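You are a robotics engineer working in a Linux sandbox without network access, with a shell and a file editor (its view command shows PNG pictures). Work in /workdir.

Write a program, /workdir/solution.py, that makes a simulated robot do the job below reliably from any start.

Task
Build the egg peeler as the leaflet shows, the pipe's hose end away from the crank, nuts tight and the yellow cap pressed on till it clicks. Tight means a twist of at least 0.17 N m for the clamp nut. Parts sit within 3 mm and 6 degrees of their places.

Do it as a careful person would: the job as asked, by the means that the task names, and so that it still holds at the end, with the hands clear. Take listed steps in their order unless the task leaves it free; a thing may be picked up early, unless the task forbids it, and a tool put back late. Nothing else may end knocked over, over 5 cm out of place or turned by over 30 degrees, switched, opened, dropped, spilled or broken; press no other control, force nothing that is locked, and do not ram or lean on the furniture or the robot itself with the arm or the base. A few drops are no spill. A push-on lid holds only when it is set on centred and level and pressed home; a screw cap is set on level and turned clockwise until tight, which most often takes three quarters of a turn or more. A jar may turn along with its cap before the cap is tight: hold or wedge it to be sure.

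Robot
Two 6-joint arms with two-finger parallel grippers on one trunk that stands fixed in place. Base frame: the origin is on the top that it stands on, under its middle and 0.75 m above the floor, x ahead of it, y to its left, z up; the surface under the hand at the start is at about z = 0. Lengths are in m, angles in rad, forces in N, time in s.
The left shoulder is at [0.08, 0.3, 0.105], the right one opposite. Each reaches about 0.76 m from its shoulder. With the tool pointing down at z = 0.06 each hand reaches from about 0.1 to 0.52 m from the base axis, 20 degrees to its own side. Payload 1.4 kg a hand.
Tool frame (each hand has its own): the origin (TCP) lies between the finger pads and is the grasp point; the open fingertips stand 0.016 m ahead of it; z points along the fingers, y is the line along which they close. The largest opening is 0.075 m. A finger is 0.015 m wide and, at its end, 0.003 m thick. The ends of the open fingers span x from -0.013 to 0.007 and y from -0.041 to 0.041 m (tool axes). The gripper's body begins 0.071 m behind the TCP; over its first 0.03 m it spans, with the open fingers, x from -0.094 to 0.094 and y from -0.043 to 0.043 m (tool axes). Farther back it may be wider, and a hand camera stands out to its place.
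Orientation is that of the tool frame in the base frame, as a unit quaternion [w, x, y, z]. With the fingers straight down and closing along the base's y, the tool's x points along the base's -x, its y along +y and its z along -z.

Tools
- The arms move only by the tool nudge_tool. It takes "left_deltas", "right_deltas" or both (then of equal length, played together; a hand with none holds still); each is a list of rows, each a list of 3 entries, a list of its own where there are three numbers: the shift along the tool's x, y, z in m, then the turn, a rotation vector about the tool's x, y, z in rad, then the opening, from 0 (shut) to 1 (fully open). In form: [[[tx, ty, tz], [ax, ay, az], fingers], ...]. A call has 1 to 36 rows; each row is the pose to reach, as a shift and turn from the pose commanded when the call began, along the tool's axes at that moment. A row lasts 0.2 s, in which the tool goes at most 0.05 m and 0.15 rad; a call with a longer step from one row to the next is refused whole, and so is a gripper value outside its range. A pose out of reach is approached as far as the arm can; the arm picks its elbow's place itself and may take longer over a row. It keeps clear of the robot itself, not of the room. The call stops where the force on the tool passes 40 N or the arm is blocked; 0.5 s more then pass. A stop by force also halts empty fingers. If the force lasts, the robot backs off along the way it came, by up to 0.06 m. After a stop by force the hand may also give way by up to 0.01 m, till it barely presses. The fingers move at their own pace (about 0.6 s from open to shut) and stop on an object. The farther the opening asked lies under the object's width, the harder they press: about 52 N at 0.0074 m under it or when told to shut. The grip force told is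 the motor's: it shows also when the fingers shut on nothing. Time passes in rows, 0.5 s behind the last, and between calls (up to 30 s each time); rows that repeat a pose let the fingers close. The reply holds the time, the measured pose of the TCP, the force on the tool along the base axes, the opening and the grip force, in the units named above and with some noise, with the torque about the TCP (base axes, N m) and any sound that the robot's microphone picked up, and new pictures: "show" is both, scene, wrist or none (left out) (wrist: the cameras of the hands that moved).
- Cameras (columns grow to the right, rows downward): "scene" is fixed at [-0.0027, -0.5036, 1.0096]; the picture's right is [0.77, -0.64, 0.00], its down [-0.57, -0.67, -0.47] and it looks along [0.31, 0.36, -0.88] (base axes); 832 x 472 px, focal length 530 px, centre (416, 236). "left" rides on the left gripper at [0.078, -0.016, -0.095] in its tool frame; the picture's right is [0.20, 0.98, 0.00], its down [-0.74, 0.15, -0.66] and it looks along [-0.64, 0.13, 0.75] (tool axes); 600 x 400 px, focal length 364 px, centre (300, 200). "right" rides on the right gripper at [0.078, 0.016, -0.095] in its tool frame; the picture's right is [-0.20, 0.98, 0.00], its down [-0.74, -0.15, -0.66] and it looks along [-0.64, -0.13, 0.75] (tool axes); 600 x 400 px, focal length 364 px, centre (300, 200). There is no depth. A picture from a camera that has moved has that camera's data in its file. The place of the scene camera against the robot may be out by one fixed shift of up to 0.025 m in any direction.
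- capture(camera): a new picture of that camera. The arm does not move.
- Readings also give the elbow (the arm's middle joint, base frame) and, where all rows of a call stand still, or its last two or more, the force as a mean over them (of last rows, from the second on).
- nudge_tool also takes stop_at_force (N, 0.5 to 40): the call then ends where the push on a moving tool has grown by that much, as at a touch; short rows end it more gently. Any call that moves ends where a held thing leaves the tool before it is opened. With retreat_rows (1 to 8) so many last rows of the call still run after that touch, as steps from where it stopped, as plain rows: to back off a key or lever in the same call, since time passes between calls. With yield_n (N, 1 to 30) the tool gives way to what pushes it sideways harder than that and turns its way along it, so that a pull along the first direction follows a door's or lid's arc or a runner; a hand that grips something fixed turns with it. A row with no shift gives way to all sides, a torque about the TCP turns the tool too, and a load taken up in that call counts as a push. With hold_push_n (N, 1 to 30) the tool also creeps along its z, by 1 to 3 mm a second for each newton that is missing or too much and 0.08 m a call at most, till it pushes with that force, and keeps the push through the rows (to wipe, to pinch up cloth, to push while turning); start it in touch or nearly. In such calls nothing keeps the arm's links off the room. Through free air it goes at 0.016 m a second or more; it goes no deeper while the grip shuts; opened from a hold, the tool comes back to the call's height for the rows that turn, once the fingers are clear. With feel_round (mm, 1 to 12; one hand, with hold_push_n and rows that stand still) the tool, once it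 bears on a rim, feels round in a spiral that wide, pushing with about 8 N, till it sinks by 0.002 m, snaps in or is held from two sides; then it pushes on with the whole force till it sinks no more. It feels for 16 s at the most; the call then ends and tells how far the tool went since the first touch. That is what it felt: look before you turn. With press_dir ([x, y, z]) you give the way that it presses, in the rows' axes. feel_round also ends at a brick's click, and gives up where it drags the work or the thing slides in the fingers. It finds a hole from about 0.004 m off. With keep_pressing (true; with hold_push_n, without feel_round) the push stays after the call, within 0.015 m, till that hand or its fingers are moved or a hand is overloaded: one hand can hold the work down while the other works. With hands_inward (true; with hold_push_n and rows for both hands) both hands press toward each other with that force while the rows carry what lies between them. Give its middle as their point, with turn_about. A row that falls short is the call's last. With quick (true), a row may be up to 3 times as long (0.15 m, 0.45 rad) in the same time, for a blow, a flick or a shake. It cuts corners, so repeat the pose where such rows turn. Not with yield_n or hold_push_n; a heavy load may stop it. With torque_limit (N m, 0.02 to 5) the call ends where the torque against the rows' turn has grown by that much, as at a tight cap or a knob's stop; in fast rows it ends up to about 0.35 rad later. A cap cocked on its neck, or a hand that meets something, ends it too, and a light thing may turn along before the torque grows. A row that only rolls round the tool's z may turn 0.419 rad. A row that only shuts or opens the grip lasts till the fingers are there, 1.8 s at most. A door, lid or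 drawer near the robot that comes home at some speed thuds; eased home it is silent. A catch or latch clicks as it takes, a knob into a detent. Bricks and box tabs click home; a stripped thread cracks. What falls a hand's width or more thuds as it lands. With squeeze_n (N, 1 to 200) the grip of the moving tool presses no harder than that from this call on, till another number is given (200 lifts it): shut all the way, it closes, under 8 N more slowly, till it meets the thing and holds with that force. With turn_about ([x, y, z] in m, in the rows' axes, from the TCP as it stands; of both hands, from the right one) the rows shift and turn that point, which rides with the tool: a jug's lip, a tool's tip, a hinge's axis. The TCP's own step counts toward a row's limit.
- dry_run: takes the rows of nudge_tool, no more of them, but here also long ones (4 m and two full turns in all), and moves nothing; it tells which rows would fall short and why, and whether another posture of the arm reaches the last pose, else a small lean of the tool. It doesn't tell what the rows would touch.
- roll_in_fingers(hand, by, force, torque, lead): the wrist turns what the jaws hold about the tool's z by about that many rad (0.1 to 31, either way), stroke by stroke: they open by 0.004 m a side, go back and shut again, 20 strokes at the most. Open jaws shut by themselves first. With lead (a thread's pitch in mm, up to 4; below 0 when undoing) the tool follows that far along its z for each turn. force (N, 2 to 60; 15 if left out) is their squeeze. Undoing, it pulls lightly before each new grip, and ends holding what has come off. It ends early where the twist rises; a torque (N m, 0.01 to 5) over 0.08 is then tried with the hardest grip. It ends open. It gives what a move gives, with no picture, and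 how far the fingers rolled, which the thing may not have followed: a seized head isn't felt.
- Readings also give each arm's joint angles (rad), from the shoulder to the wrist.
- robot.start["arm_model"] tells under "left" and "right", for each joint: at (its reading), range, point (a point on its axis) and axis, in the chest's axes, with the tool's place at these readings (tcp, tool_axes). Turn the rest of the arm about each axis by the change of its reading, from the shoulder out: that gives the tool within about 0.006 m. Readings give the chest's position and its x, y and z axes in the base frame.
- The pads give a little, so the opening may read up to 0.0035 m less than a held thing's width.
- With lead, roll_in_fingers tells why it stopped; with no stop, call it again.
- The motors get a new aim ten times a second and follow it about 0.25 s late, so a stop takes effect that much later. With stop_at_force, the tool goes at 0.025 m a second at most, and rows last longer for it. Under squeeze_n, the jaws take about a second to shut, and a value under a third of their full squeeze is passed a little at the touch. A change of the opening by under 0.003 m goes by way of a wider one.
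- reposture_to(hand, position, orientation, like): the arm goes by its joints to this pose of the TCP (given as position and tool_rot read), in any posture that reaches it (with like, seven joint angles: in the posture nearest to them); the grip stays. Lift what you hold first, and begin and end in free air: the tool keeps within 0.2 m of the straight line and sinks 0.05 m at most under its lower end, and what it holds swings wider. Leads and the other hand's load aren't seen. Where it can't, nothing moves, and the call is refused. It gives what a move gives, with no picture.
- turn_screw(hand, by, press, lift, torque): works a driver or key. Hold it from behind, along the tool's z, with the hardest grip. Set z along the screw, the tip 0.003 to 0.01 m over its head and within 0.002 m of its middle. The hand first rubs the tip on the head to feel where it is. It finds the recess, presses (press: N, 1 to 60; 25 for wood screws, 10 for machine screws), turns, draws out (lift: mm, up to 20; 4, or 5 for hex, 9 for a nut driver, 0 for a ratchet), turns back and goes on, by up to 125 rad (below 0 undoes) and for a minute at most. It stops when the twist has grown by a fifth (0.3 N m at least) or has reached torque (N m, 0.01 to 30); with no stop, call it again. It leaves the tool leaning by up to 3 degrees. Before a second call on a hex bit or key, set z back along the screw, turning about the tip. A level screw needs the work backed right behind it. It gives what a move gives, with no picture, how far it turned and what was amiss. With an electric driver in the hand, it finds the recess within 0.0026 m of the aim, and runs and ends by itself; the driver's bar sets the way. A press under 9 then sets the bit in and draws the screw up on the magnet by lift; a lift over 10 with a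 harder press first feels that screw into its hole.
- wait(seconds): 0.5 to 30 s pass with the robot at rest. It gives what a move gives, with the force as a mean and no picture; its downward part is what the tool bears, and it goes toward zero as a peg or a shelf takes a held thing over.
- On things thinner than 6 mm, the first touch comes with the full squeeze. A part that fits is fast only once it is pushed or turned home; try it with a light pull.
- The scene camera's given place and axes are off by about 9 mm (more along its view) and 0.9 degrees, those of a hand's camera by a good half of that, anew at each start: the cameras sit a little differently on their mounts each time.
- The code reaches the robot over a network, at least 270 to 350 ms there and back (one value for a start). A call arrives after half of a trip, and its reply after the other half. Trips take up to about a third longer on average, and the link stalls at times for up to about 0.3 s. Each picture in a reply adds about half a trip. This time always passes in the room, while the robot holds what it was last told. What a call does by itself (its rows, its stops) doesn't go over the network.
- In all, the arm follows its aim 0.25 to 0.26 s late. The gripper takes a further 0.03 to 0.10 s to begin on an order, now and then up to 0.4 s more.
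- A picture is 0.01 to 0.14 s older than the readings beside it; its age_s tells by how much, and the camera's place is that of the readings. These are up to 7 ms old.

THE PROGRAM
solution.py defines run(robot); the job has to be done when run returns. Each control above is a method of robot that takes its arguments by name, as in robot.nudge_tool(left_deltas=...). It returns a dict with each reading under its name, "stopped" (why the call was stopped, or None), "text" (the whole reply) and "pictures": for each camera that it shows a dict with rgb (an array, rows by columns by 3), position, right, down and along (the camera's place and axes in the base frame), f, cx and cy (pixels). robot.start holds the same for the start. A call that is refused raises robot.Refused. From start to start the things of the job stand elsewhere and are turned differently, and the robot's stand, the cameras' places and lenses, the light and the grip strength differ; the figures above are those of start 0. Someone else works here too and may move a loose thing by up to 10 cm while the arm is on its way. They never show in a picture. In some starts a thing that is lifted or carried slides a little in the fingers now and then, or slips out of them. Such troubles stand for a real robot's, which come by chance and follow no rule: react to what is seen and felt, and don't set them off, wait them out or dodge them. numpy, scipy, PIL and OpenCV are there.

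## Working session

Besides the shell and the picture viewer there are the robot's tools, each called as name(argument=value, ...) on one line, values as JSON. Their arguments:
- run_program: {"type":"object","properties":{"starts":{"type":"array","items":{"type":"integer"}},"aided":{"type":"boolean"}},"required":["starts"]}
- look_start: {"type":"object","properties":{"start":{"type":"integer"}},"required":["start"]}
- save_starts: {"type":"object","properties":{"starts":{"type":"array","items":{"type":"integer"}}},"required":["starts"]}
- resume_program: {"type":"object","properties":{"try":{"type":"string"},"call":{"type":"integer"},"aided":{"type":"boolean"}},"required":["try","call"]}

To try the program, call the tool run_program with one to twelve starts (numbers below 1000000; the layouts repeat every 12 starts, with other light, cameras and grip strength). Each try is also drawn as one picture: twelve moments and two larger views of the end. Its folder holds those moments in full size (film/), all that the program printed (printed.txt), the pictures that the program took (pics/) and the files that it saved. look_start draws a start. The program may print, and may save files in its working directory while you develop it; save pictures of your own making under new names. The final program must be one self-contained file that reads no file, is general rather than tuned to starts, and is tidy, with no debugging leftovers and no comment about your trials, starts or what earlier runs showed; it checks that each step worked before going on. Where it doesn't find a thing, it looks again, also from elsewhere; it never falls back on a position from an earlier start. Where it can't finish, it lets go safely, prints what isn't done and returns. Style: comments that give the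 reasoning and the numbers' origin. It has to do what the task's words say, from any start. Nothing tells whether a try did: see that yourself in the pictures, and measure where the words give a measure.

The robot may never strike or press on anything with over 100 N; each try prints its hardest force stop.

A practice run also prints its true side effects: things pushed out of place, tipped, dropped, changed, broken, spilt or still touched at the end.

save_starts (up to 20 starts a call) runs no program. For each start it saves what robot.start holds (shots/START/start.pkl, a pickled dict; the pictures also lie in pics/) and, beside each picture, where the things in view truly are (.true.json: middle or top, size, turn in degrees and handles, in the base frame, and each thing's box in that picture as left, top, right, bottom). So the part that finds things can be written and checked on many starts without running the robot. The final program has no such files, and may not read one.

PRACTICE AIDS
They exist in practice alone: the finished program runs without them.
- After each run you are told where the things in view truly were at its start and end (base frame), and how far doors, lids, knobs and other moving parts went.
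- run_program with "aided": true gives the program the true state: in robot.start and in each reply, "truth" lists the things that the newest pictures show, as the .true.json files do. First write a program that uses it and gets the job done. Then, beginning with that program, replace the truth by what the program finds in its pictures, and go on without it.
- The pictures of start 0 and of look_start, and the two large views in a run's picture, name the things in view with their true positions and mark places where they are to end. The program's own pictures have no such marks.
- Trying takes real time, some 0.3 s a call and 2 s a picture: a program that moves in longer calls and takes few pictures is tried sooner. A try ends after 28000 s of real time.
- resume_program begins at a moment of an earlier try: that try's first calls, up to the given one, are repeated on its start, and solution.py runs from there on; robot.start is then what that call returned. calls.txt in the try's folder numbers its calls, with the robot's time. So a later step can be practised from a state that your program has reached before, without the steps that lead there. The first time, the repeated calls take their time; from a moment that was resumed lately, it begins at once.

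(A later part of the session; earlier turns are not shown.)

```bash
cd /workdir; cat src/k_fit.py src/l_job.py
```

```text
# ---------------------------------------------------------------- fitting parts to the frame

# How a guard goes into its slots, which are 5.6 mm wide and end 69.5 mm from the middle. Leaning by
# 12 degrees, its lowest edge may land anywhere in a slot or on the near lip, and can go 8 mm deep.
# Each move gives the two ends of that edge (mm from the middle between the slots' tops: toward the
# first end, the way it leans, up), a force (N), and the end that pushes with it.
GUARD_LEAN = 12 * DEG
SLOTTING = [([(65.5, -1.2, 3), (-71.5, -1.2, 13)], (0, 0, 0), 0),
            ([(65.5, -1.2, -2), (-71.5, -1.2, 9)], (0, 0, -1.3), 0),
            ([(69.5, 2.3, -3), (-67.5, -1.2, 9)], (1.8, 2, -2), 0),
            ([(69.3, 1.3, -7.5), (-67.5, -1.2, 5)], (0.8, 0, -1.2), 0),
            ([(69.3, 1.3, -7.5), (-67.5, -1.2, -2)], (0.8, 0, -1), 1),
            ([(69.3, 1.3, -7.5), (-67.5, 2.3, -3)], (0.8, 2, -1.3), 1),
            ([(69.0, 1.3, -7.5), (-68.0, 1.3, -7.5)], (0.3, 0, -1.2), 1)]


class Fitter(Hands):

    def seat_pose(self, step, height):
        return self.scene.frame.pose @ shift(z=height) @ step.seat

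    def seating(self, arm, step):
        """The best tool pose for putting the load, as it is held now, on its seat."""
        tools = (GRASPS[step.kind].symmetries @ inv(arm.hold))[None]
        cost = self.seating_costs(arm, step, tools, np.array([arm.width]), self.relief(arm), True)[0]
        tools = self.seat_pose(step, 0) @ tools[0]
        if not np.isfinite(cost.min()):
            arm.setbacks += [T for T in tools[::1 + len(tools) // 12] if T[2, 2] < -0.3]
            raise Trouble(f"the {step.kind.name} can't be fitted as it is held")
        return tools[np.argmin(cost + 0.5 * np.linalg.norm(tools[:, :3, :3] - arm.tool[:3, :3], axis=(1, 2)))]

    def onto(self, arm, step, height):
        """The tool pose that has the load so much over its seat, turned no more than it must be."""
        return step.kind.nearest(self.seat_pose(step, height), arm.tool @ arm.hold) @ inv(arm.hold)

    def off_seat(self, step, T, height):
        """How far a part at T is from being so much over its seat: a shift and a turn."""
        return gap_between(T, step.kind.nearest(self.seat_pose(step, height), T))

    def clear_view(self, view):
        """That view if it shows enough of the frame past the load, else one from a little aside."""
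        arm, whole, relief = view.arm, self.scene.assembly(), self.relief(view.arm)

        def worth(q):
            imagined = copy.copy(view)
            imagined.joints = q
            imagined.refresh()
            return min(imagined.edges_of(whole, self.scene.frame.pose, arm.held(imagined), 300)[1], 0.4)

        if worth(view.joints) > 0.22:
            return view
        options = [(0.0, view.joints)]
        for far, angle in itertools.product((0.05, 0.09, 0.14), np.arange(0, 360, 45) * DEG):
            q = self.over(arm, shift(far * np.cos(angle), far * np.sin(angle)) @ view.tool, 0.015)
            if arm.ease(q) > 0.03 and crowding(arm.hand, q) < -0.01 \
                    and clearance(relief, arm.true_tool(q[None]), arm.gap, 6, arm.load_points()) > 0.012:
                options.append((worth(q) - 1.5 * far, q))
        self.go(arm, max(options, key=lambda option: option[0])[1])
        return self.look(arm)

    def bring(self, arm, step):
        """Carry the load to just over its seat; tell how well the frame's place is known there."""
        self.go(arm, self.over(arm, shift(z=step.entry) @ self.seating(arm, step), 0.042))
        view = self.look(arm)
        self.fit_load(view)
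        known = self.place_frame(self.clear_view(view))
        self.go(arm, arm.joints_for(shift(z=step.entry + 5 * MM) @ self.seating(arm, step)))
        return known

    def line_up(self, arm, known, goal):
        """Hold the load where goal() says, by the latest pictures, within the parts' millimetre of play."""
        for _ in range(3):
            view = self.look(arm)
            self.fit_load(view)
            before, known = self.scene.frame.pose, self.fit_frame(view, known)
            self.settle(arm, goal(), 1.2 * MM)
            note("  off", gap_between(arm.tool, goal()) * U)
            if FRAME.apart(self.scene.frame.pose, before) < 1.2 * MM:
                break

    def height(self, arm, step):
        return self.off_seat(step, arm.tool @ arm.hold, 0)[2]

    def along_guide(self, arm, step, height):
        """Like `onto`, but straight under a load that has entered: its guide knows best."""
        return shift(*self.off_seat(step, arm.tool @ arm.hold, 0)[:2]) @ self.onto(arm, step, height)

    def lower(self, arm, step, aside):
        """Lower the load, most gently over the first 12 mm, where it may catch. It is pushed with
        4 N where it sticks, and onto a seat that is to bear it."""
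        first = max(min(self.height(arm, step), step.entry) - 12 * MM, step.release)
        entered = self.sink(arm, shift(*aside) @ self.onto(arm, step, first), 5 * MM)
        for _ in range(3):
            down = entered and self.sink(arm, self.along_guide(arm, step, step.release), 12 * MM)
            height = self.height(arm, step)
            if not down or step.release < step.rest + 5 * MM:
                self.push(arm, self.along_guide(arm, step, max(height - MM, step.release)), -4 * EZ)
            entered = self.height(arm, step) < height - 4 * MM
            if down or not entered:
                break
        note(" down", self.off_seat(step, arm.tool @ arm.hold, step.release) * U, arm.force, self.stopped[:60])

    def is_down(self, arm, step):
        self.fit_load(self.look(arm))
        off = self.off_seat(step, arm.tool @ arm.hold, step.release)
        return np.linalg.norm(off[:2]) < 5 * MM and off[2] < 4 * MM and np.linalg.norm(off[3:]) < 4 * DEG

    def drop_in(self, arm, step, known, attempt):
        """Lower the load straight onto its seat. Where it catches, lift it off and try 2 mm aside:
        the arm is too soft to drag it there."""
        self.line_up(arm, known, lambda: self.onto(arm, step, step.entry + 3 * MM))
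        aside = np.zeros(3)
        for angle in (0, 180, 90, 270, None):
            self.lower(arm, step, aside)
            if self.is_down(arm, step):
                return True
            off = self.off_seat(step, arm.tool @ arm.hold, 0)
            if angle is None or np.linalg.norm(off[3:]) > 6 * DEG or np.linalg.norm(off[:2]) > 7 * MM:
                return False
            angle += 45 * attempt + 90 * (step.kind is PAN)  # the pan has least play across the frame
            aside = self.scene.frame.pose[:3, :3] @ rot(EZ * angle * DEG) @ EX * 2 * MM
            self.relax(arm)
            self.glide(arm, shift(*aside) @ self.onto(arm, step, off[2] + 6 * MM), keep=0)
            self.settle(arm, shift(*aside) @ self.onto(arm, step, off[2] + 6 * MM), 0.9 * MM)

    def aslant(self, arm, step, signs, ends):
        """The tool pose that has the guard leaning, with the ends of its lowest edge at places as
        in SLOTTING, and those places. `signs` tell which end goes first and which way it leans."""
        first, second = np.array(ends) * [*signs, 1] * MM + (82 * MM - step.seat[2, 3]) * EZ
        R = swing(EX, unit(first - second) * signs[0]) @ rot(-EX * signs[1] * GUARD_LEAN)
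        T = self.seat_pose(step, 0) @ pose(R, first) @ shift(*GUARD.shape.corners.min(0) * [*signs, -1])
        return GUARD.nearest(T, arm.tool @ arm.hold) @ inv(arm.hold), apply(self.seat_pose(step, 0), [first, second])

    def slot_in(self, arm, step, known, attempt):
        """A guard has under a millimetre of play and no chamfers, and its slots are out of sight. So
        it goes in aslant, one end after the other, and is pushed against their walls to find them."""
        bias = np.array([0, (0, -1.5, 1.5)[attempt], 0])
        choices = list(itertools.product(BOTH, BOTH))
        tools = np.array([[self.aslant(arm, step, signs, SLOTTING[0][0])[0] for signs in choices]])
        cost = grasp_costs(arm, np.eye(4), tools, np.array([arm.width]), self.relief(arm), 0, True)[0]
        # The end nearer to the fingers goes first, and in turn the other if that fails.
        first = np.sign(apply(inv(self.seat_pose(step, 0)), arm.tool[:3, 3])[0]) * (-1) ** attempt
        signs = choices[np.argmin(np.minimum(cost, 50) + [3 * (end != first) for end, _ in choices])]
        note("  slot", signs, cost, first)
        self.glide(arm, shift(z=3 * MM) @ self.aslant(arm, step, signs, SLOTTING[0][0])[0])
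        self.line_up(arm, known, lambda: self.aslant(arm, step, signs, SLOTTING[0][0] + bias)[0])
        for ends, force, end in SLOTTING[1:]:
            T, places = self.aslant(arm, step, signs, ends + bias)
            self.push(arm, T, self.scene.frame.pose[:3, :3] @ (np.array(force) * [*signs, 1]), places[end])
            reached = apply(arm.tool @ inv(T), places)
            note("   ends", (apply(inv(self.seat_pose(step, 0)), reached) / MM * [*signs, 1]).ravel(), arm.force)
            if np.linalg.norm((reached - places)[:, :2], axis=1).max() > 7.5 * MM:  # it has slid over a wall
                return False
        self.glide(arm, self.along_guide(arm, step, self.height(arm, step)), keep=0)
        self.lower(arm, step, np.zeros(3))
        return self.is_down(arm, step)

    def insert(self, arm, step):
        for attempt in range(3):
            if (self.slot_in if step.kind is GUARD else self.drop_in)(arm, step, self.bring(arm, step), attempt):
                return
            self.relax(arm)
            self.rise(arm, step.entry + 0.015 - self.height(arm, step))
        arm.setbacks.append(self.onto(arm, step, 0))
        raise Trouble(f"the {step.kind.name} does not go onto its seat")

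    def see_on_seat(self, view, thing, step, expected):
        """Find a part that has been let go at its seat, or has stuck on the way down to it."""
        hiders = self.scene.hiders(view, self.seat_pose(step, 0), thing.kind.radius, [thing] + self.scene.of(TRAY))
        best = None
        for height in [expected, *np.arange(0, step.entry + 5 * MM, 5 * MM)]:
            match = rate(view, thing.kind, self.seat_pose(step, height), hiders, (5, 3, 1.5, 0.8), leeway(1, 3, 2, 2))
            if best is None or match.score > best.score + 0.08:
                best = match
            if best.score > 0.6:
                break
        if thing.kind.long:
            shifted = [rate(view, thing.kind, best.pose @ shift(x * MM), hiders, (4, 2.5, 1.5, 0.8), leeway(2, 2, 1, 1))
                       for x in (0, -6, 6, -12, 12, -18, 18)]
            best = max(shifted, key=lambda match: match.score + 0.015 * (match is shifted[0]))
            note("   along", np.array([m.score for m in shifted]) * 100, np.array([self.off_seat(step, m.pose, 0)[:3] @ self.scene.frame.pose[:3, 0] for m in shifted]) / MM)
        note(" seated", thing.kind.name, best.score, best.share, self.off_seat(step, best.pose, expected) * U)
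        return best

    def check_seat(self, arm, thing, step):
        """Count a part as fitted if it is seen within the task's 3 mm and safely within its 6 degrees.
        Lengthwise, its neighbours keep a long part within those 3 mm or else 10 mm off. Heights are
        what one picture tells worst, and no part but a nut that is upside down can lie too low."""
        thing.pose, views = self.seat_pose(step, step.rest), []
        for _ in range(3):
            views.append(self.view_of(thing, arm, views) if views or thing.kind.long else self.look(arm))
            self.place_frame(views[-1])
            match = self.see_on_seat(views[-1], thing, step, step.rest)
            off = self.off_seat(step, match.pose, step.rest)
            if thing.kind is NUT and match.score > 0.5 and off[2] < -3 * MM:  # it has slid past the thread
                match = match._replace(pose=match.pose @ turn(EX, np.pi))
                continue
            apart = off[:3] @ self.scene.frame.pose[:3, :3] * [0.6 if thing.kind.long else 1, 1, 0.7 * (off[2] > 0)]
            if match.score > 0.33 and np.linalg.norm(apart) < 3 * MM and np.linalg.norm(off[3:]) < 5 * DEG:
                thing.seat, thing.pose = shift(z=step.rest) @ step.seat, self.seat_pose(step, step.rest)
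                return
            if len(views) > 1 and match.score > 0.5:
                break
        if match.score < 0.33:
            raise Missing(thing)
        thing.pose = match.pose
        raise Trouble(f"the {thing.kind.name} is not down on its seat")

    def plan_strokes(self, nut, step):
        """The arm, and the tool poses over the nut's seat, of the longest easy clockwise stroke.
        The hand stays 2.5 mm high, so that the pads cover the nut all along its 6 mm of thread."""
        leans = turns(1, np.pi + np.arange(-50, 51, 5) * DEG) @ shift(PAD_MIDDLE, 0, -11 * MM)
        tools = shift(z=2.5 * MM) @ turns(2, -np.arange(0, 2 * np.pi, STROKE_STEP)) @ leans[:, None]
        best = (0,)
        for arm in self.arms:
            cost = np.tile(grasp_costs(arm, self.seat_pose(step, 0), tools, np.full(len(tools), NUT_OPENING),
                                       self.relief(arm, [nut]), 0.004), 2)
            for n in range(4, 20):
                worst = sliding_window_view(cost, n, axis=1).max(-1)
                k, first = np.unravel_index(worst.argmin(), worst.shape)
                worth = (n - 1) / (2.5 + worst[k, first])
                if worth > best[0]:
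                    best = worth, arm, tools[k, np.arange(first, first + n) % tools.shape[1]]
        if len(best) == 1:
            raise Trouble("no hand can turn the nut")
        return best[1:]

    def stroke(self, arm, tools):
        """Turn the nut through these poses or till it resists, open and go back; tell how far
        it went, and whether its twist stopped it."""
        self.settle(arm, tools[0], 1.8 * MM)
        start, path = arm.tool, arm.joints_for(tools)
        path += joint_angles(arm.hand, arm.aim) - arm.joints
        rows = np.linspace(0, len(path) - 1, int(strides(tools).sum() / 0.93) + 2)
        ahead = [np.interp(rows, np.arange(len(path)), angles) for angles in path.T]
        arm.opening = 0.0
        self.play({arm: np.array([arm.aim, *tool_pose(arm.hand, np.transpose(ahead))[1:]])}, torque_limit=NUT_TWIST)
        turned, stopped = -gap_between(arm.tool, start)[5], self.stopped
        note("   stroke", turned / DEG, gap_between(arm.tool, start)[:3] / MM, arm.gap / MM, arm.torque[2], stopped[:70])
        if not arm.grips or (stopped and "torque" not in stopped):
            raise Trouble("the fingers came off the nut")
        arm.opening = NUT_OPENING / FULL_GAP
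        back = path[max(int(turned / STROKE_STEP - 0.5), 0)::-1]
        self.play({arm: np.array([arm.aim, *paced(arm.hand, np.r_[[joint_angles(arm.hand, arm.aim)], back], 2.4)])},
                  quick=True)
        return turned, bool(stopped)

    def tighten(self, nut, step):
        arm, tools = self.plan_strokes(nut, step)
        note("TURN", arm.hand, len(tools) * 7.5 - 7.5, (self.seat_pose(step, 0) @ tools[0])[:3, 2] * 10, tools[0][:3, 3] / MM)
        arm.opening = NUT_OPENING / FULL_GAP
        self.go(arm, self.over(arm, self.seat_pose(step, 0) @ tools[len(tools) // 2], 0.03))
        self.place_frame(self.look(arm))
        tools = self.seat_pose(step, 0) @ tools
        self.go(arm, self.over(arm, tools[0], 0.022))
        self.descend(arm, tools[0], 0.025)
        total, held_fast = 0.0, 0
        while held_fast < 2:  # the second stroke in a row that the twist stops has to stop at once
            if total > 11 * 2 * np.pi or (QUICK and total > QUICK):
                if QUICK:
                    return self.rise(arm, 0.04)
                raise Trouble("the nut turns without getting tight")
            turned, resisted = self.stroke(arm, tools)
            total += turned + 5 * DEG
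            held_fast = resisted * (held_fast + 1 if turned < 15 * DEG else 1)
        self.rise(arm, 0.04)
        nut.seat = step.seat
        view = self.look(arm)
        self.place_frame(view)
        match = self.see_on_seat(view, nut, step, 0)
        note("TIGHT", total / 2 / np.pi)
        if match.score < 0.33 or self.off_seat(step, match.pose, 0)[2] > 2.5 * MM:
            raise Trouble("the nut resists before it is down")

    def press_home(self, arm, step):
        """Press the cap on while the fingers keep it level, 3 N harder each time; its catch takes about 11 N."""
        T = self.along_guide(arm, step, self.height(arm, step) - MM)
        for force in range(7, 29, 3):
            self.push(arm, T, -force * EZ)
            note("  press", force, arm.force, self.off_seat(step, arm.tool @ arm.hold, 0) * U, self.heard, self.stopped[:60])
            if "snap" in self.heard or "click" in self.heard:
                return
        arm.setbacks.append(T)
        raise Trouble("the cap has not clicked")


STROKE_STEP = 7.5 * DEG
NUT_OPENING = 0.029  # 3 mm to spare on each side of a nut
NUT_TWIST = 0.32  # the task's 0.17 N m, and up to 0.1 N m that the wrist's friction adds to the reading
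QUICK = 0


# ---------------------------------------------------------------- the job

class Job(Fitter):

    def __init__(self, robot):
        super().__init__(robot)
        self.placed = {}  # the part that is on each step's seat
        self.done = set()

    def choose(self, steps):
        """Of the parts and seats that are left of one stage, the pair to begin with."""
        kind = steps[0].kind
        if not self.scene.loose(kind):
            self.seek(kind, [])
        things = self.scene.loose(kind)
        if not things:
            raise Trouble(f"no {kind.name} is to be seen")
        if len(things) == len(steps) == 1:
            return things[0], steps[0]
        costs = np.minimum([[self.plan(thing, step, False).cost for step in steps] for thing in things], 15)
        i, j = min(zip(*linear_sum_assignment(costs)), key=lambda pair: costs[pair])
        return things[i], steps[j]

    def advance(self, steps):
        """Do one of these steps, or bring a part nearer to its seat."""
        step = next((step for step in steps if step in self.placed), None)
        if step is None:
            thing, step = self.choose(steps)
            carry = self.pick(thing, step)
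            if carry.stop is not None:
                return self.set_down(carry.arm, carry.stop)
            self.heard = ""
            self.insert(carry.arm, step)
            if step.kind is CAP:
                self.press_home(carry.arm, step)
            self.let_go(carry.arm)
            if step.kind is not CAP:  # its click has told that it is home
                self.check_seat(carry.arm, thing, step)
            self.placed[step], self.regrasps = thing, 0
        thing = self.placed[step]
        if step.kind is NUT:
            self.tighten(thing, step)
        thing.seat, thing.pose = step.seat, self.seat_pose(step, 0)
        self.done.add(step)

    def free_hands(self):
        """Take each hand off whatever it is at. A load that has slipped out is returned, with the
        way that it was carried."""
        lost = []
        for arm in self.arms:
            if arm.load and not arm.grips:
                lost.append((arm.load, np.linspace(arm.load.place, (arm.tool @ arm.hold)[:3, 3], 8)))
                arm.load = None
            if not arm.load and arm.opening == 0:
                self.let_go(arm)
            elif clearance(self.relief(), arm.tool[None], arm.gap, 4, arm.load_points()) < 0.012:
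                self.relax(arm)
                self.lift_clear(arm)
        return lost

    def recover(self, trouble):
        """Get back to empty hands and a true picture of the table."""
        lost = self.free_hands()
        thing = getattr(trouble, "thing", None)
        if thing is self.scene.frame:
            self.seek_frame()
        elif thing is not None and thing in self.scene.things:
            lost.append((thing, [thing.place]))
            if isinstance(trouble, Missing):
                self.scene.mirages.append(thing)
        for thing, _ in lost:
            self.scene.things.remove(thing)
        for arm in self.arms:
            if arm.load:
                self.fit_load(self.look(arm))
                self.set_down(arm, None if self.scene.under(arm.load.place) is self.scene.frame else arm.load.pose)
        for thing, places in lost:
            self.seek(thing.kind, places)

    def build(self, steps):
        """Do one stage of the leaflet, taking up again whatever goes wrong."""
        trouble = None
        for _ in range(8 + 4 * len(steps)):
            try:
                if trouble:
                    self.recover(trouble)
                    trouble = None
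                self.advance([step for step in steps if step not in self.done])
            except (Trouble, ValueError) as new:  # the latter comes of sums with a pose that is out of reach
                note("TROUBLE", new)
                trouble = new
            if self.done.issuperset(steps):
                return
        raise trouble or Trouble(f"the {steps[0].kind.name} can't be brought to its seat")

    def stand_clear(self):
        self.free_hands()
        for arm in self.arms:
            if arm.load:
                self.put_back(arm)
        self.park(self.arms)


def run(robot):
    job = Job(robot)
    try:
        job.survey()
        for steps in STAGES:
            job.build(steps)
    except (Trouble, ValueError) as trouble:
        left = [step.kind.name for steps in STAGES for step in steps if step not in job.done]
        print(f"Gave up, as {trouble}. Not done: {', '.join(left)}.")
    try:
        job.stand_clear()
    except Trouble as trouble:
        print(f"The hands are not clear: {trouble}.")
```

```bash
cd /workdir; cat src/e_arm.py; cat t74.py; cat mock.py | head -150
```

```text
# ---------------------------------------------------------------- one arm and its calibration

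def sag(hand, q):
    """How far the joints give under the arm's weight, unseen by the motors. The masses (kg) are
    estimates; the give (degrees per N m) was fitted to camera measurements along with them."""
    shoulder, elbow, pitch, wrist = np.moveaxis(skeleton(hand, q), -2, 0)
    T = tool_pose(hand, q)
    gripper = T[..., :3, 3] + T[..., :3, :3] @ np.array([-0.04, 0, -0.11])
    masses = [((shoulder + elbow) / 2, 1.0), ((elbow + pitch) / 2, 1.0), (wrist, 0.6), (gripper, 0.9)]
    outward = turns(2, q[..., 0])[..., :3, 0]
    moments = [sum(mass * ((X - joint) * outward).sum(-1) for X, mass in masses[k:])
               for k, joint in enumerate((shoulder, elbow, pitch))]
    twist = np.cross(gripper - wrist, -0.9 * EZ)
    yaw_axis = (turns(2, q[..., 0]) @ turns(1, q[..., 1:4].sum(-1)))[..., :3, 0]
    moments += [(twist * yaw_axis).sum(-1), (twist * T[..., :3, 2]).sum(-1)]
    return np.stack([0 * moments[0], *moments], -1) * 9.8 * DEG * np.array([0, 0.08, 0.07, 0.24, 1.18, 2.7])


# What is calibrated for each arm, and how much it is expected to be off: the zeros of the six
# joints, the camera's mount (shift and turn), and the shift and tilt of the arm's foot.
ERROR_SPREAD = np.r_[np.array([0.5, 0.4, 0.4, 3, 2.2, 3]) * DEG, [0.5 * MM] * 3, [0.25 * DEG] * 3,
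                     [2.5 * MM] * 3, [0.35 * DEG] * 2]
FOOT_TILT = np.array([0, -1.2 * DEG])  # the part of that tilt which every calibration finds
STIFFNESS = np.array([80, 80, 80, 10, 10, 10])  # N m per rad: a joint's torque over its lag behind the aim


class Arm:
    """The state of one arm. `joints` and `aim` are in the motors' terms, which are some degrees
    off; `true_tool` and `joints_for` translate between those and true poses."""

    def __init__(self, hand, start):
        self.hand = hand
        self.read(start)
        self.aim = self.reading  # where the tool is meant to be
        self.order = self.reading  # what the robot has been told to that end
        self.unsure = False  # whether a stop or a push may have left the robot's own aim off that
        self.first_joints = self.joints
        self.measured_mount = camera_mount(hand)
        self.set_errors(np.zeros(len(ERROR_SPREAD)))
        self.opening = 1.0
        self.load = None  # the thing in the fingers
        self.hold = None  # its pose in the tool frame
        self.width = 0.0  # the opening at which they closed on it
        self.spare = 0.0  # how much wider they can open there
        self.taken_at = None  # the tool's pose when they closed
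        self.setbacks = []  # tool poses at which something did not work

    def read(self, reply):
        w, x, y, z = reply[self.hand + "_tool_rot"]
        R = Rotation.from_quat([x, y, z, w]).as_matrix()
        picture = reply.get("pictures", {}).get(self.hand)
        if picture is not None:  # the camera's axes are told with one more digit than the tool's
            axes = np.transpose([picture["right"], picture["down"], picture["along"]])
            R = Rotation.from_matrix(axes).as_matrix() @ camera_mount(self.hand)[:3, :3].T
        self.reading = pose(R, reply[self.hand + "_position"])
        self.joints = joint_angles(self.hand, self.reading)
        self.motors = reply[self.hand + "_joint angles"]
        self.gap = reply[self.hand + "_finger_gap"]
        self.force = np.array(reply[self.hand + "_contact_force"])
        self.torque = np.array(reply[self.hand + "_wrist_torque"])

    def set_errors(self, errors):
        self.errors = errors
        errors = errors * ERROR_SPREAD
        self.zeros = errors[:6]
        self.mount = nudged(self.measured_mount, errors[6:12])
        self.foot = pose(rot(np.r_[FOOT_TILT + errors[15:], 0]))
        # The readings are true, within millimetres, for the TCP in its starting posture.
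        off = tool_pose(self.hand, self.first_joints) - self.true_tool(self.first_joints)
        self.foot[:3, 3] = off[:3, 3] + errors[12:15]

    def true_tool(self, q):
        return self.foot @ tool_pose(self.hand, q + self.zeros + sag(self.hand, q))

    def joints_for(self, T):
        q = joint_angles(self.hand, inv(self.foot) @ T) - self.zeros
        return q - sag(self.hand, q)

    def lead(self, q, force, point):
        """How far the joints' aims have to be from the postures q for a point of the tool to push
        with that force. Just aiming beyond it would also push sideways, as the wrist is soft."""
        X = tool_pose(self.hand, q[..., None, :] + 1e-3 * np.eye(7, 6)) @ np.r_[point, 1]
        return (X[..., :6, :3] - X[..., 6:, :3]) @ force / 1e-3 / STIFFNESS

    def orders(self, aims):
        """What to tell the robot for the tool to get to these poses; it doesn't know of the load."""
        if not (self.load and self.load.kind.weight):
            return aims
        q = joint_angles(self.hand, aims)
        return tool_pose(self.hand, q + self.lead(q, self.load.kind.weight * EZ, self.hold[:3, 3]))

    def ease(self, q):
        """The joints' ends hold both for what the motors count and for where the joints truly
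        stand; the latter may use 0.02 of the 0.035 rad that the stated ranges keep in hand."""
        return np.minimum(ease(q), ease(joint_angles(self.hand, self.true_tool(q))) + 0.02)

    @property
    def tool(self):
        return self.true_tool(self.joints)

    def reluctance(self, tools):
        """A cost for poses within some 3 cm and 15 degrees of one that has failed, or under it."""
        cost = np.zeros(len(tools))
        for T in self.setbacks:
            scale = np.array([[0.37, 0.37, 0.37, size] for size in (0.03, 0.03, 0.15)])
            apart = (((tools - T)[:, :3] / scale) ** 2).sum((1, 2))
            cost += 5 * np.exp(-apart)
        return cost

    @property
    def grips(self):
        """Whether shut fingers have anything between them; the thinnest part is 3.8 mm."""
        return self.gap > 1.2 * MM

    def held(self, view):
        """The load as something that hides part of a view."""
        return [(self.load.shape, view.tool @ self.hold)] if self.load else []

    def load_points(self):
        return None if self.load is None else apply(self.hold, self.load.shape.edges[::4, :3])


Sighting = namedtuple("Sighting", "arm joints seen weight")


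def sighting(view, match):
    """The frame as one picture shows it."""
    # 0.4 mm and 0.12 degrees are what the model of the arm leaves unexplained.
    variance = np.linalg.inv(match.certainty + leeway(30, 30, 6, 10)) \
        + np.linalg.inv(leeway(0.4, 0.4, 0.12, 0.12))
    weight = np.linalg.cholesky(np.linalg.inv(variance)).T
    return Sighting(view.arm, view.joints, inv(view.pose) @ match.pose, weight)


def calibrate(arms, sightings):
    """Find the arms' errors with which all sightings agree on where the frame stands, flat on the
    table, and return that place. Weights fall with the residual, so that a wrong sighting
    does little harm."""
    joints, seen, weights = (np.array([getattr(s, name) for s in sightings])
                             for name in ("joints", "seen", "weight"))
    n = len(ERROR_SPREAD) * len(arms)

    def frame_poses(x):
        found = np.zeros_like(seen)
        for arm, errors in zip(arms, np.split(x[:n], len(arms))):
            arm.set_errors(errors)
            own = np.array([s.arm is arm for s in sightings])
            found[own] = arm.true_tool(joints[own]) @ arm.mount @ seen[own]
        return found

    def residuals(x):
        found = frame_poses(x)
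        off = np.c_[found[:, :3, 3] - [*x[n:n + 2] * MM, 0], rotvec(found[:, :3, :3] @ rot(-EZ * x[-1] * DEG))]
        return np.r_[(weights @ off[..., None]).ravel(), x[:n]]

    x = np.concatenate([arm.errors for arm in arms])
    first = frame_poses(x)[0]
    x = np.r_[x, first[:2, 3] / MM, heading(first[:, 0]) / DEG]
    for round_ in range(7):
        r = residuals(x)
        if round_ < 2:
            J = np.transpose([(residuals(x + 0.01 * e) - r) / 0.01 for e in np.eye(len(x))])
        worst = np.linalg.norm(r[:-n].reshape(-1, 6), axis=1)
        w = np.r_[np.repeat(1 / (1 + (worst / 4) ** 2 * (round_ > 0)), 6), np.ones(n)]
        x = x - np.linalg.solve((J.T * w) @ J, (J.T * w) @ r)
    frame_poses(x)
    return shift(*x[-3:-1] * MM) @ turn(EZ, x[-1] * DEG)
from devtools import *
L=load_log('029_start4'); J,V=state(L,497); sc=J.scene
for a in J.arms: a.setbacks=[]
nut=sc.loose(NUT)[0]; st=[s for s in STAGES[5] if s not in J.done][0]; print(nut.place)
for k in range(8):
    t0=time.time(); c=J.plan(nut,st); print(k,c.cost,c.approach.cost,(nut.pose@c.grasp)[:3,2],c.grasp[:3,3]*1000,round(time.time()-t0,1)); nut.pose=nut.pose@turn(EZ,6.5*DEG)
sp=sc.loose(SPACER)[0]; c=J.plan(sp,STAGES[7][0]); print(c.cost)
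from devtools import *
import lay
class Mock:
    class Refused(Exception): pass
    def __init__(s,n):
        s.start=pickle.load(open(f'/workdir/shots/{n}/start.pkl','rb')); s.cmd={}; s.gap={}; s.t=0; s.n=0; s.strokes=0; s.presses=0; s.fail=set()
        for h in HANDS: s.cmd[h]=Arm(h,s.start).reading; s.gap[h]=0.075
    def reposture_to(s,hand,position,orientation,like):
        s.cmd[hand]=pose(Rotation.from_quat(np.roll(orientation,-1)).as_matrix(),position); return s.nudge_tool()
    def dry_run(s,**k): return {'text':'ok'}
    def nudge_tool(s,show='none',**k):
        r={'stopped':None,'pictures':{}}; s.n+=1; s.t+=0.85
        for h in HANDS:
            rows=k.get(h+'_deltas')
            if rows:
                assert len(rows)<=36; s.t+=0.2*len(rows)
                P=np.array([np.eye(4)]+[pose(rot(a),p) for p,a,o in rows]); m=3 if k.get('quick') else 1
                if (strides(P)*0.94).max()>m: raise s.Refused(f'step {strides(P).max():.2f} row {strides(P).argmax()} of {len(rows)}')
                s.cmd[h]=s.cmd[h]@P[-1]; o=rows[-1][2]*0.075
                if o>0: s.gap[h]=o; s.__dict__['o'+h]=o
                else:
                    f=sys._getframe(4); s.gap[h]=f.f_locals['carry'].width-0.001 if f.f_code.co_name=='pick' else s.gap[h] if s.gap[h]<s.__dict__.get('o'+h,0) else max(s.__dict__.get('o'+h,0)-0.0095,0)
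                if 'torque_limit' in k:
                    s.strokes+=1
                    if s.strokes>=3: r['stopped']='torque'; s.cmd[h]=s.cmd[h]@inv(P[-1])
                    if s.strokes==4: s.strokes=0
                if any(f.name=='press_home' for f in traceback.extract_stack()): r['heard']='snap'
                if show!='none': r['pictures'][h]={'rgb':np.full((400,600,3),128,np.uint8),'f':364,'cx':300,'cy':200}; C=s.cmd[h]@camera_mount(h); r['pictures'][h].update(right=C[:3,0],down=C[:3,1],along=C[:3,2])
            x,y,z,w=Rotation.from_matrix(s.cmd[h][:3,:3]).as_quat()
            r.update({h+'_tool_rot':[w,x,y,z],h+'_position':s.cmd[h][:3,3].copy(),h+'_finger_gap':s.gap[h],h+'_contact_force':[0,0,0],h+'_wrist_torque':[0,0,0],h+'_joint angles':[0]*7})
        return r
def fakefit(view,shape,T,prior,blurs=0,hiders=(),expected=None): return Match(T,0.7,view.edges_of(shape,T,hiders,300)[1],np.eye(6)*1e6)
def scene_of(J,s):
    f=f'/workdir/runs/009_start{s}/things.pkl'; sc=J.scene
    TR=truths(pickle.load(open(f'/workdir/runs/009_start{s}/log.pkl','rb')))+lay.things(s); TR=list({(t['name'],*np.round(t['centre'],2)):t for t in TR}.values())
    get=lambda n:[t for t in TR if t['name']==n]
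    fr=get('peeler frame')[0]; sc.things.append(Thing(FRAME,shift(*fr['centre'][:2])@turn(EZ,fr['yaw']*DEG)))
    g=min(get('side guard'),key=lambda t:t['centre'][0])['centre']; sc.things.append(Thing(LEAFLET,shift(g[0]+0.12,g[1]+0.27))); d=get('drive roller')[0]
    t=Thing(TRAY,shift(g[0]-0.055,g[1]-0.05)); t.shape=FITTED_TRAYS['right']; sc.things.append(t)
    Td=shift(*d['centre'])@turn(EZ,d['yaw']*DEG)@shift(x=-0.014); t=Thing(TRAY,laid_flat(Td@turn(EZ,np.pi/2)@shift(0.011,-0.012))); t.shape=FITTED_TRAYS['left']; sc.things.append(t)
    for k in PARTS:
        for t in get(k.name):
            c={'bearing clamp':(0,0,12),'crank wheel':(0,0,10)}.get(k.name,(OFF.get(k.name,0),0,0))
            R=turn(EZ,t['yaw']*DEG)@turn(EY,np.pi/2*(t['tilt']>70 and k in (NUT,SPACER,CAP)))
            th=Thing(k,shift(*t['centre'])@R@shift(*-np.array(c)*MM),1)
            if sc.missing([k]) and not any(th.overlaps(o) for o in sc.of(k)): sc.things.append(th)
    for name in os.environ.get('FLIP','').split(','):
        for th in (sc.of(KINDS[name]) if name else []): th.pose=th.pose@turn(EX,np.pi)
    lack=[k.name for k in sc.missing(PARTS)]
    for k in sc.missing(PARTS):
        while sc.missing([k]): sc.things.append(Thing(k,J.stops(k,J.relief(),k.rests[0])[2],1))
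    return lack
if __name__=='__main__':
  lib.fit=fakefit; lib.slid=lambda v,s,T,*a:T; lib.rate=lambda v,k,T,h,b,p:fakefit(v,k.shape,T,p,b,h); lib.Lookout.seek=lambda s,k,p:None
  def _push(s,arm,T,force,place=None):
    if not np.isfinite(arm.lead(arm.joints_for(T),force,np.zeros(3))).all(): print('NANPUSH')
    return s.aim_at(arm,arm.joints_for(T),0.18)
  lib.Rig.push=_push; lib.Arm.orders=lambda s,a:a
  for s in map(int,sys.argv[2:]):
    R=Mock(s); J=Job(R); t0=time.time(); print('==',s,'lack',scene_of(J,s)); out=[]
    def nt(*a):
        if sys.argv[1]=='v' and not a[0].startswith(' ') or sys.argv[1]=='vv': note(*a)
        if a[0]=='PICK': out.append(f"{a[1].split()[-1][:3]}{a[2][0].upper()}{a[3]:.0f}"+('>' if a[-1] is not False else ''))
        if a[0]=='TURN': out.append(f"t{a[1][0]}{a[2]}")
        if a[0]=='TROUBLE':
            out.append(f"!{a[1]}"[:60])
            if sys.argv[1]!='q': short_trace(a[1]); globals()['TB']=a[1].__traceback__; raise KeyboardInterrupt
    lib.note=nt
    for steps in STAGES[:int(os.environ.get('UPTO',99))]:
        try: J.build(steps)
        except Trouble as e: out.append('FAIL')
        except KeyboardInterrupt:
            while TB.tb_next: TB=TB.tb_next
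            v=TB.tb_frame.f_locals
            if 'near' in v: k=(v['near']-v['allowed']).min(1).argmax(); note(v['arm'].hand,v['start'],v['goal'],v['near'][k]/MM,len(v['near']),v['tools'][k,[0,-1],:3,3]/MM)
            break
    J.stand_clear() if sys.argv[1]=='q' else 0; print(' '.join(k for k,_ in itertools.groupby(out)),'| t',int(R.t),'calls',R.n,'cpu',int(time.time()-t0),flush=True)
```

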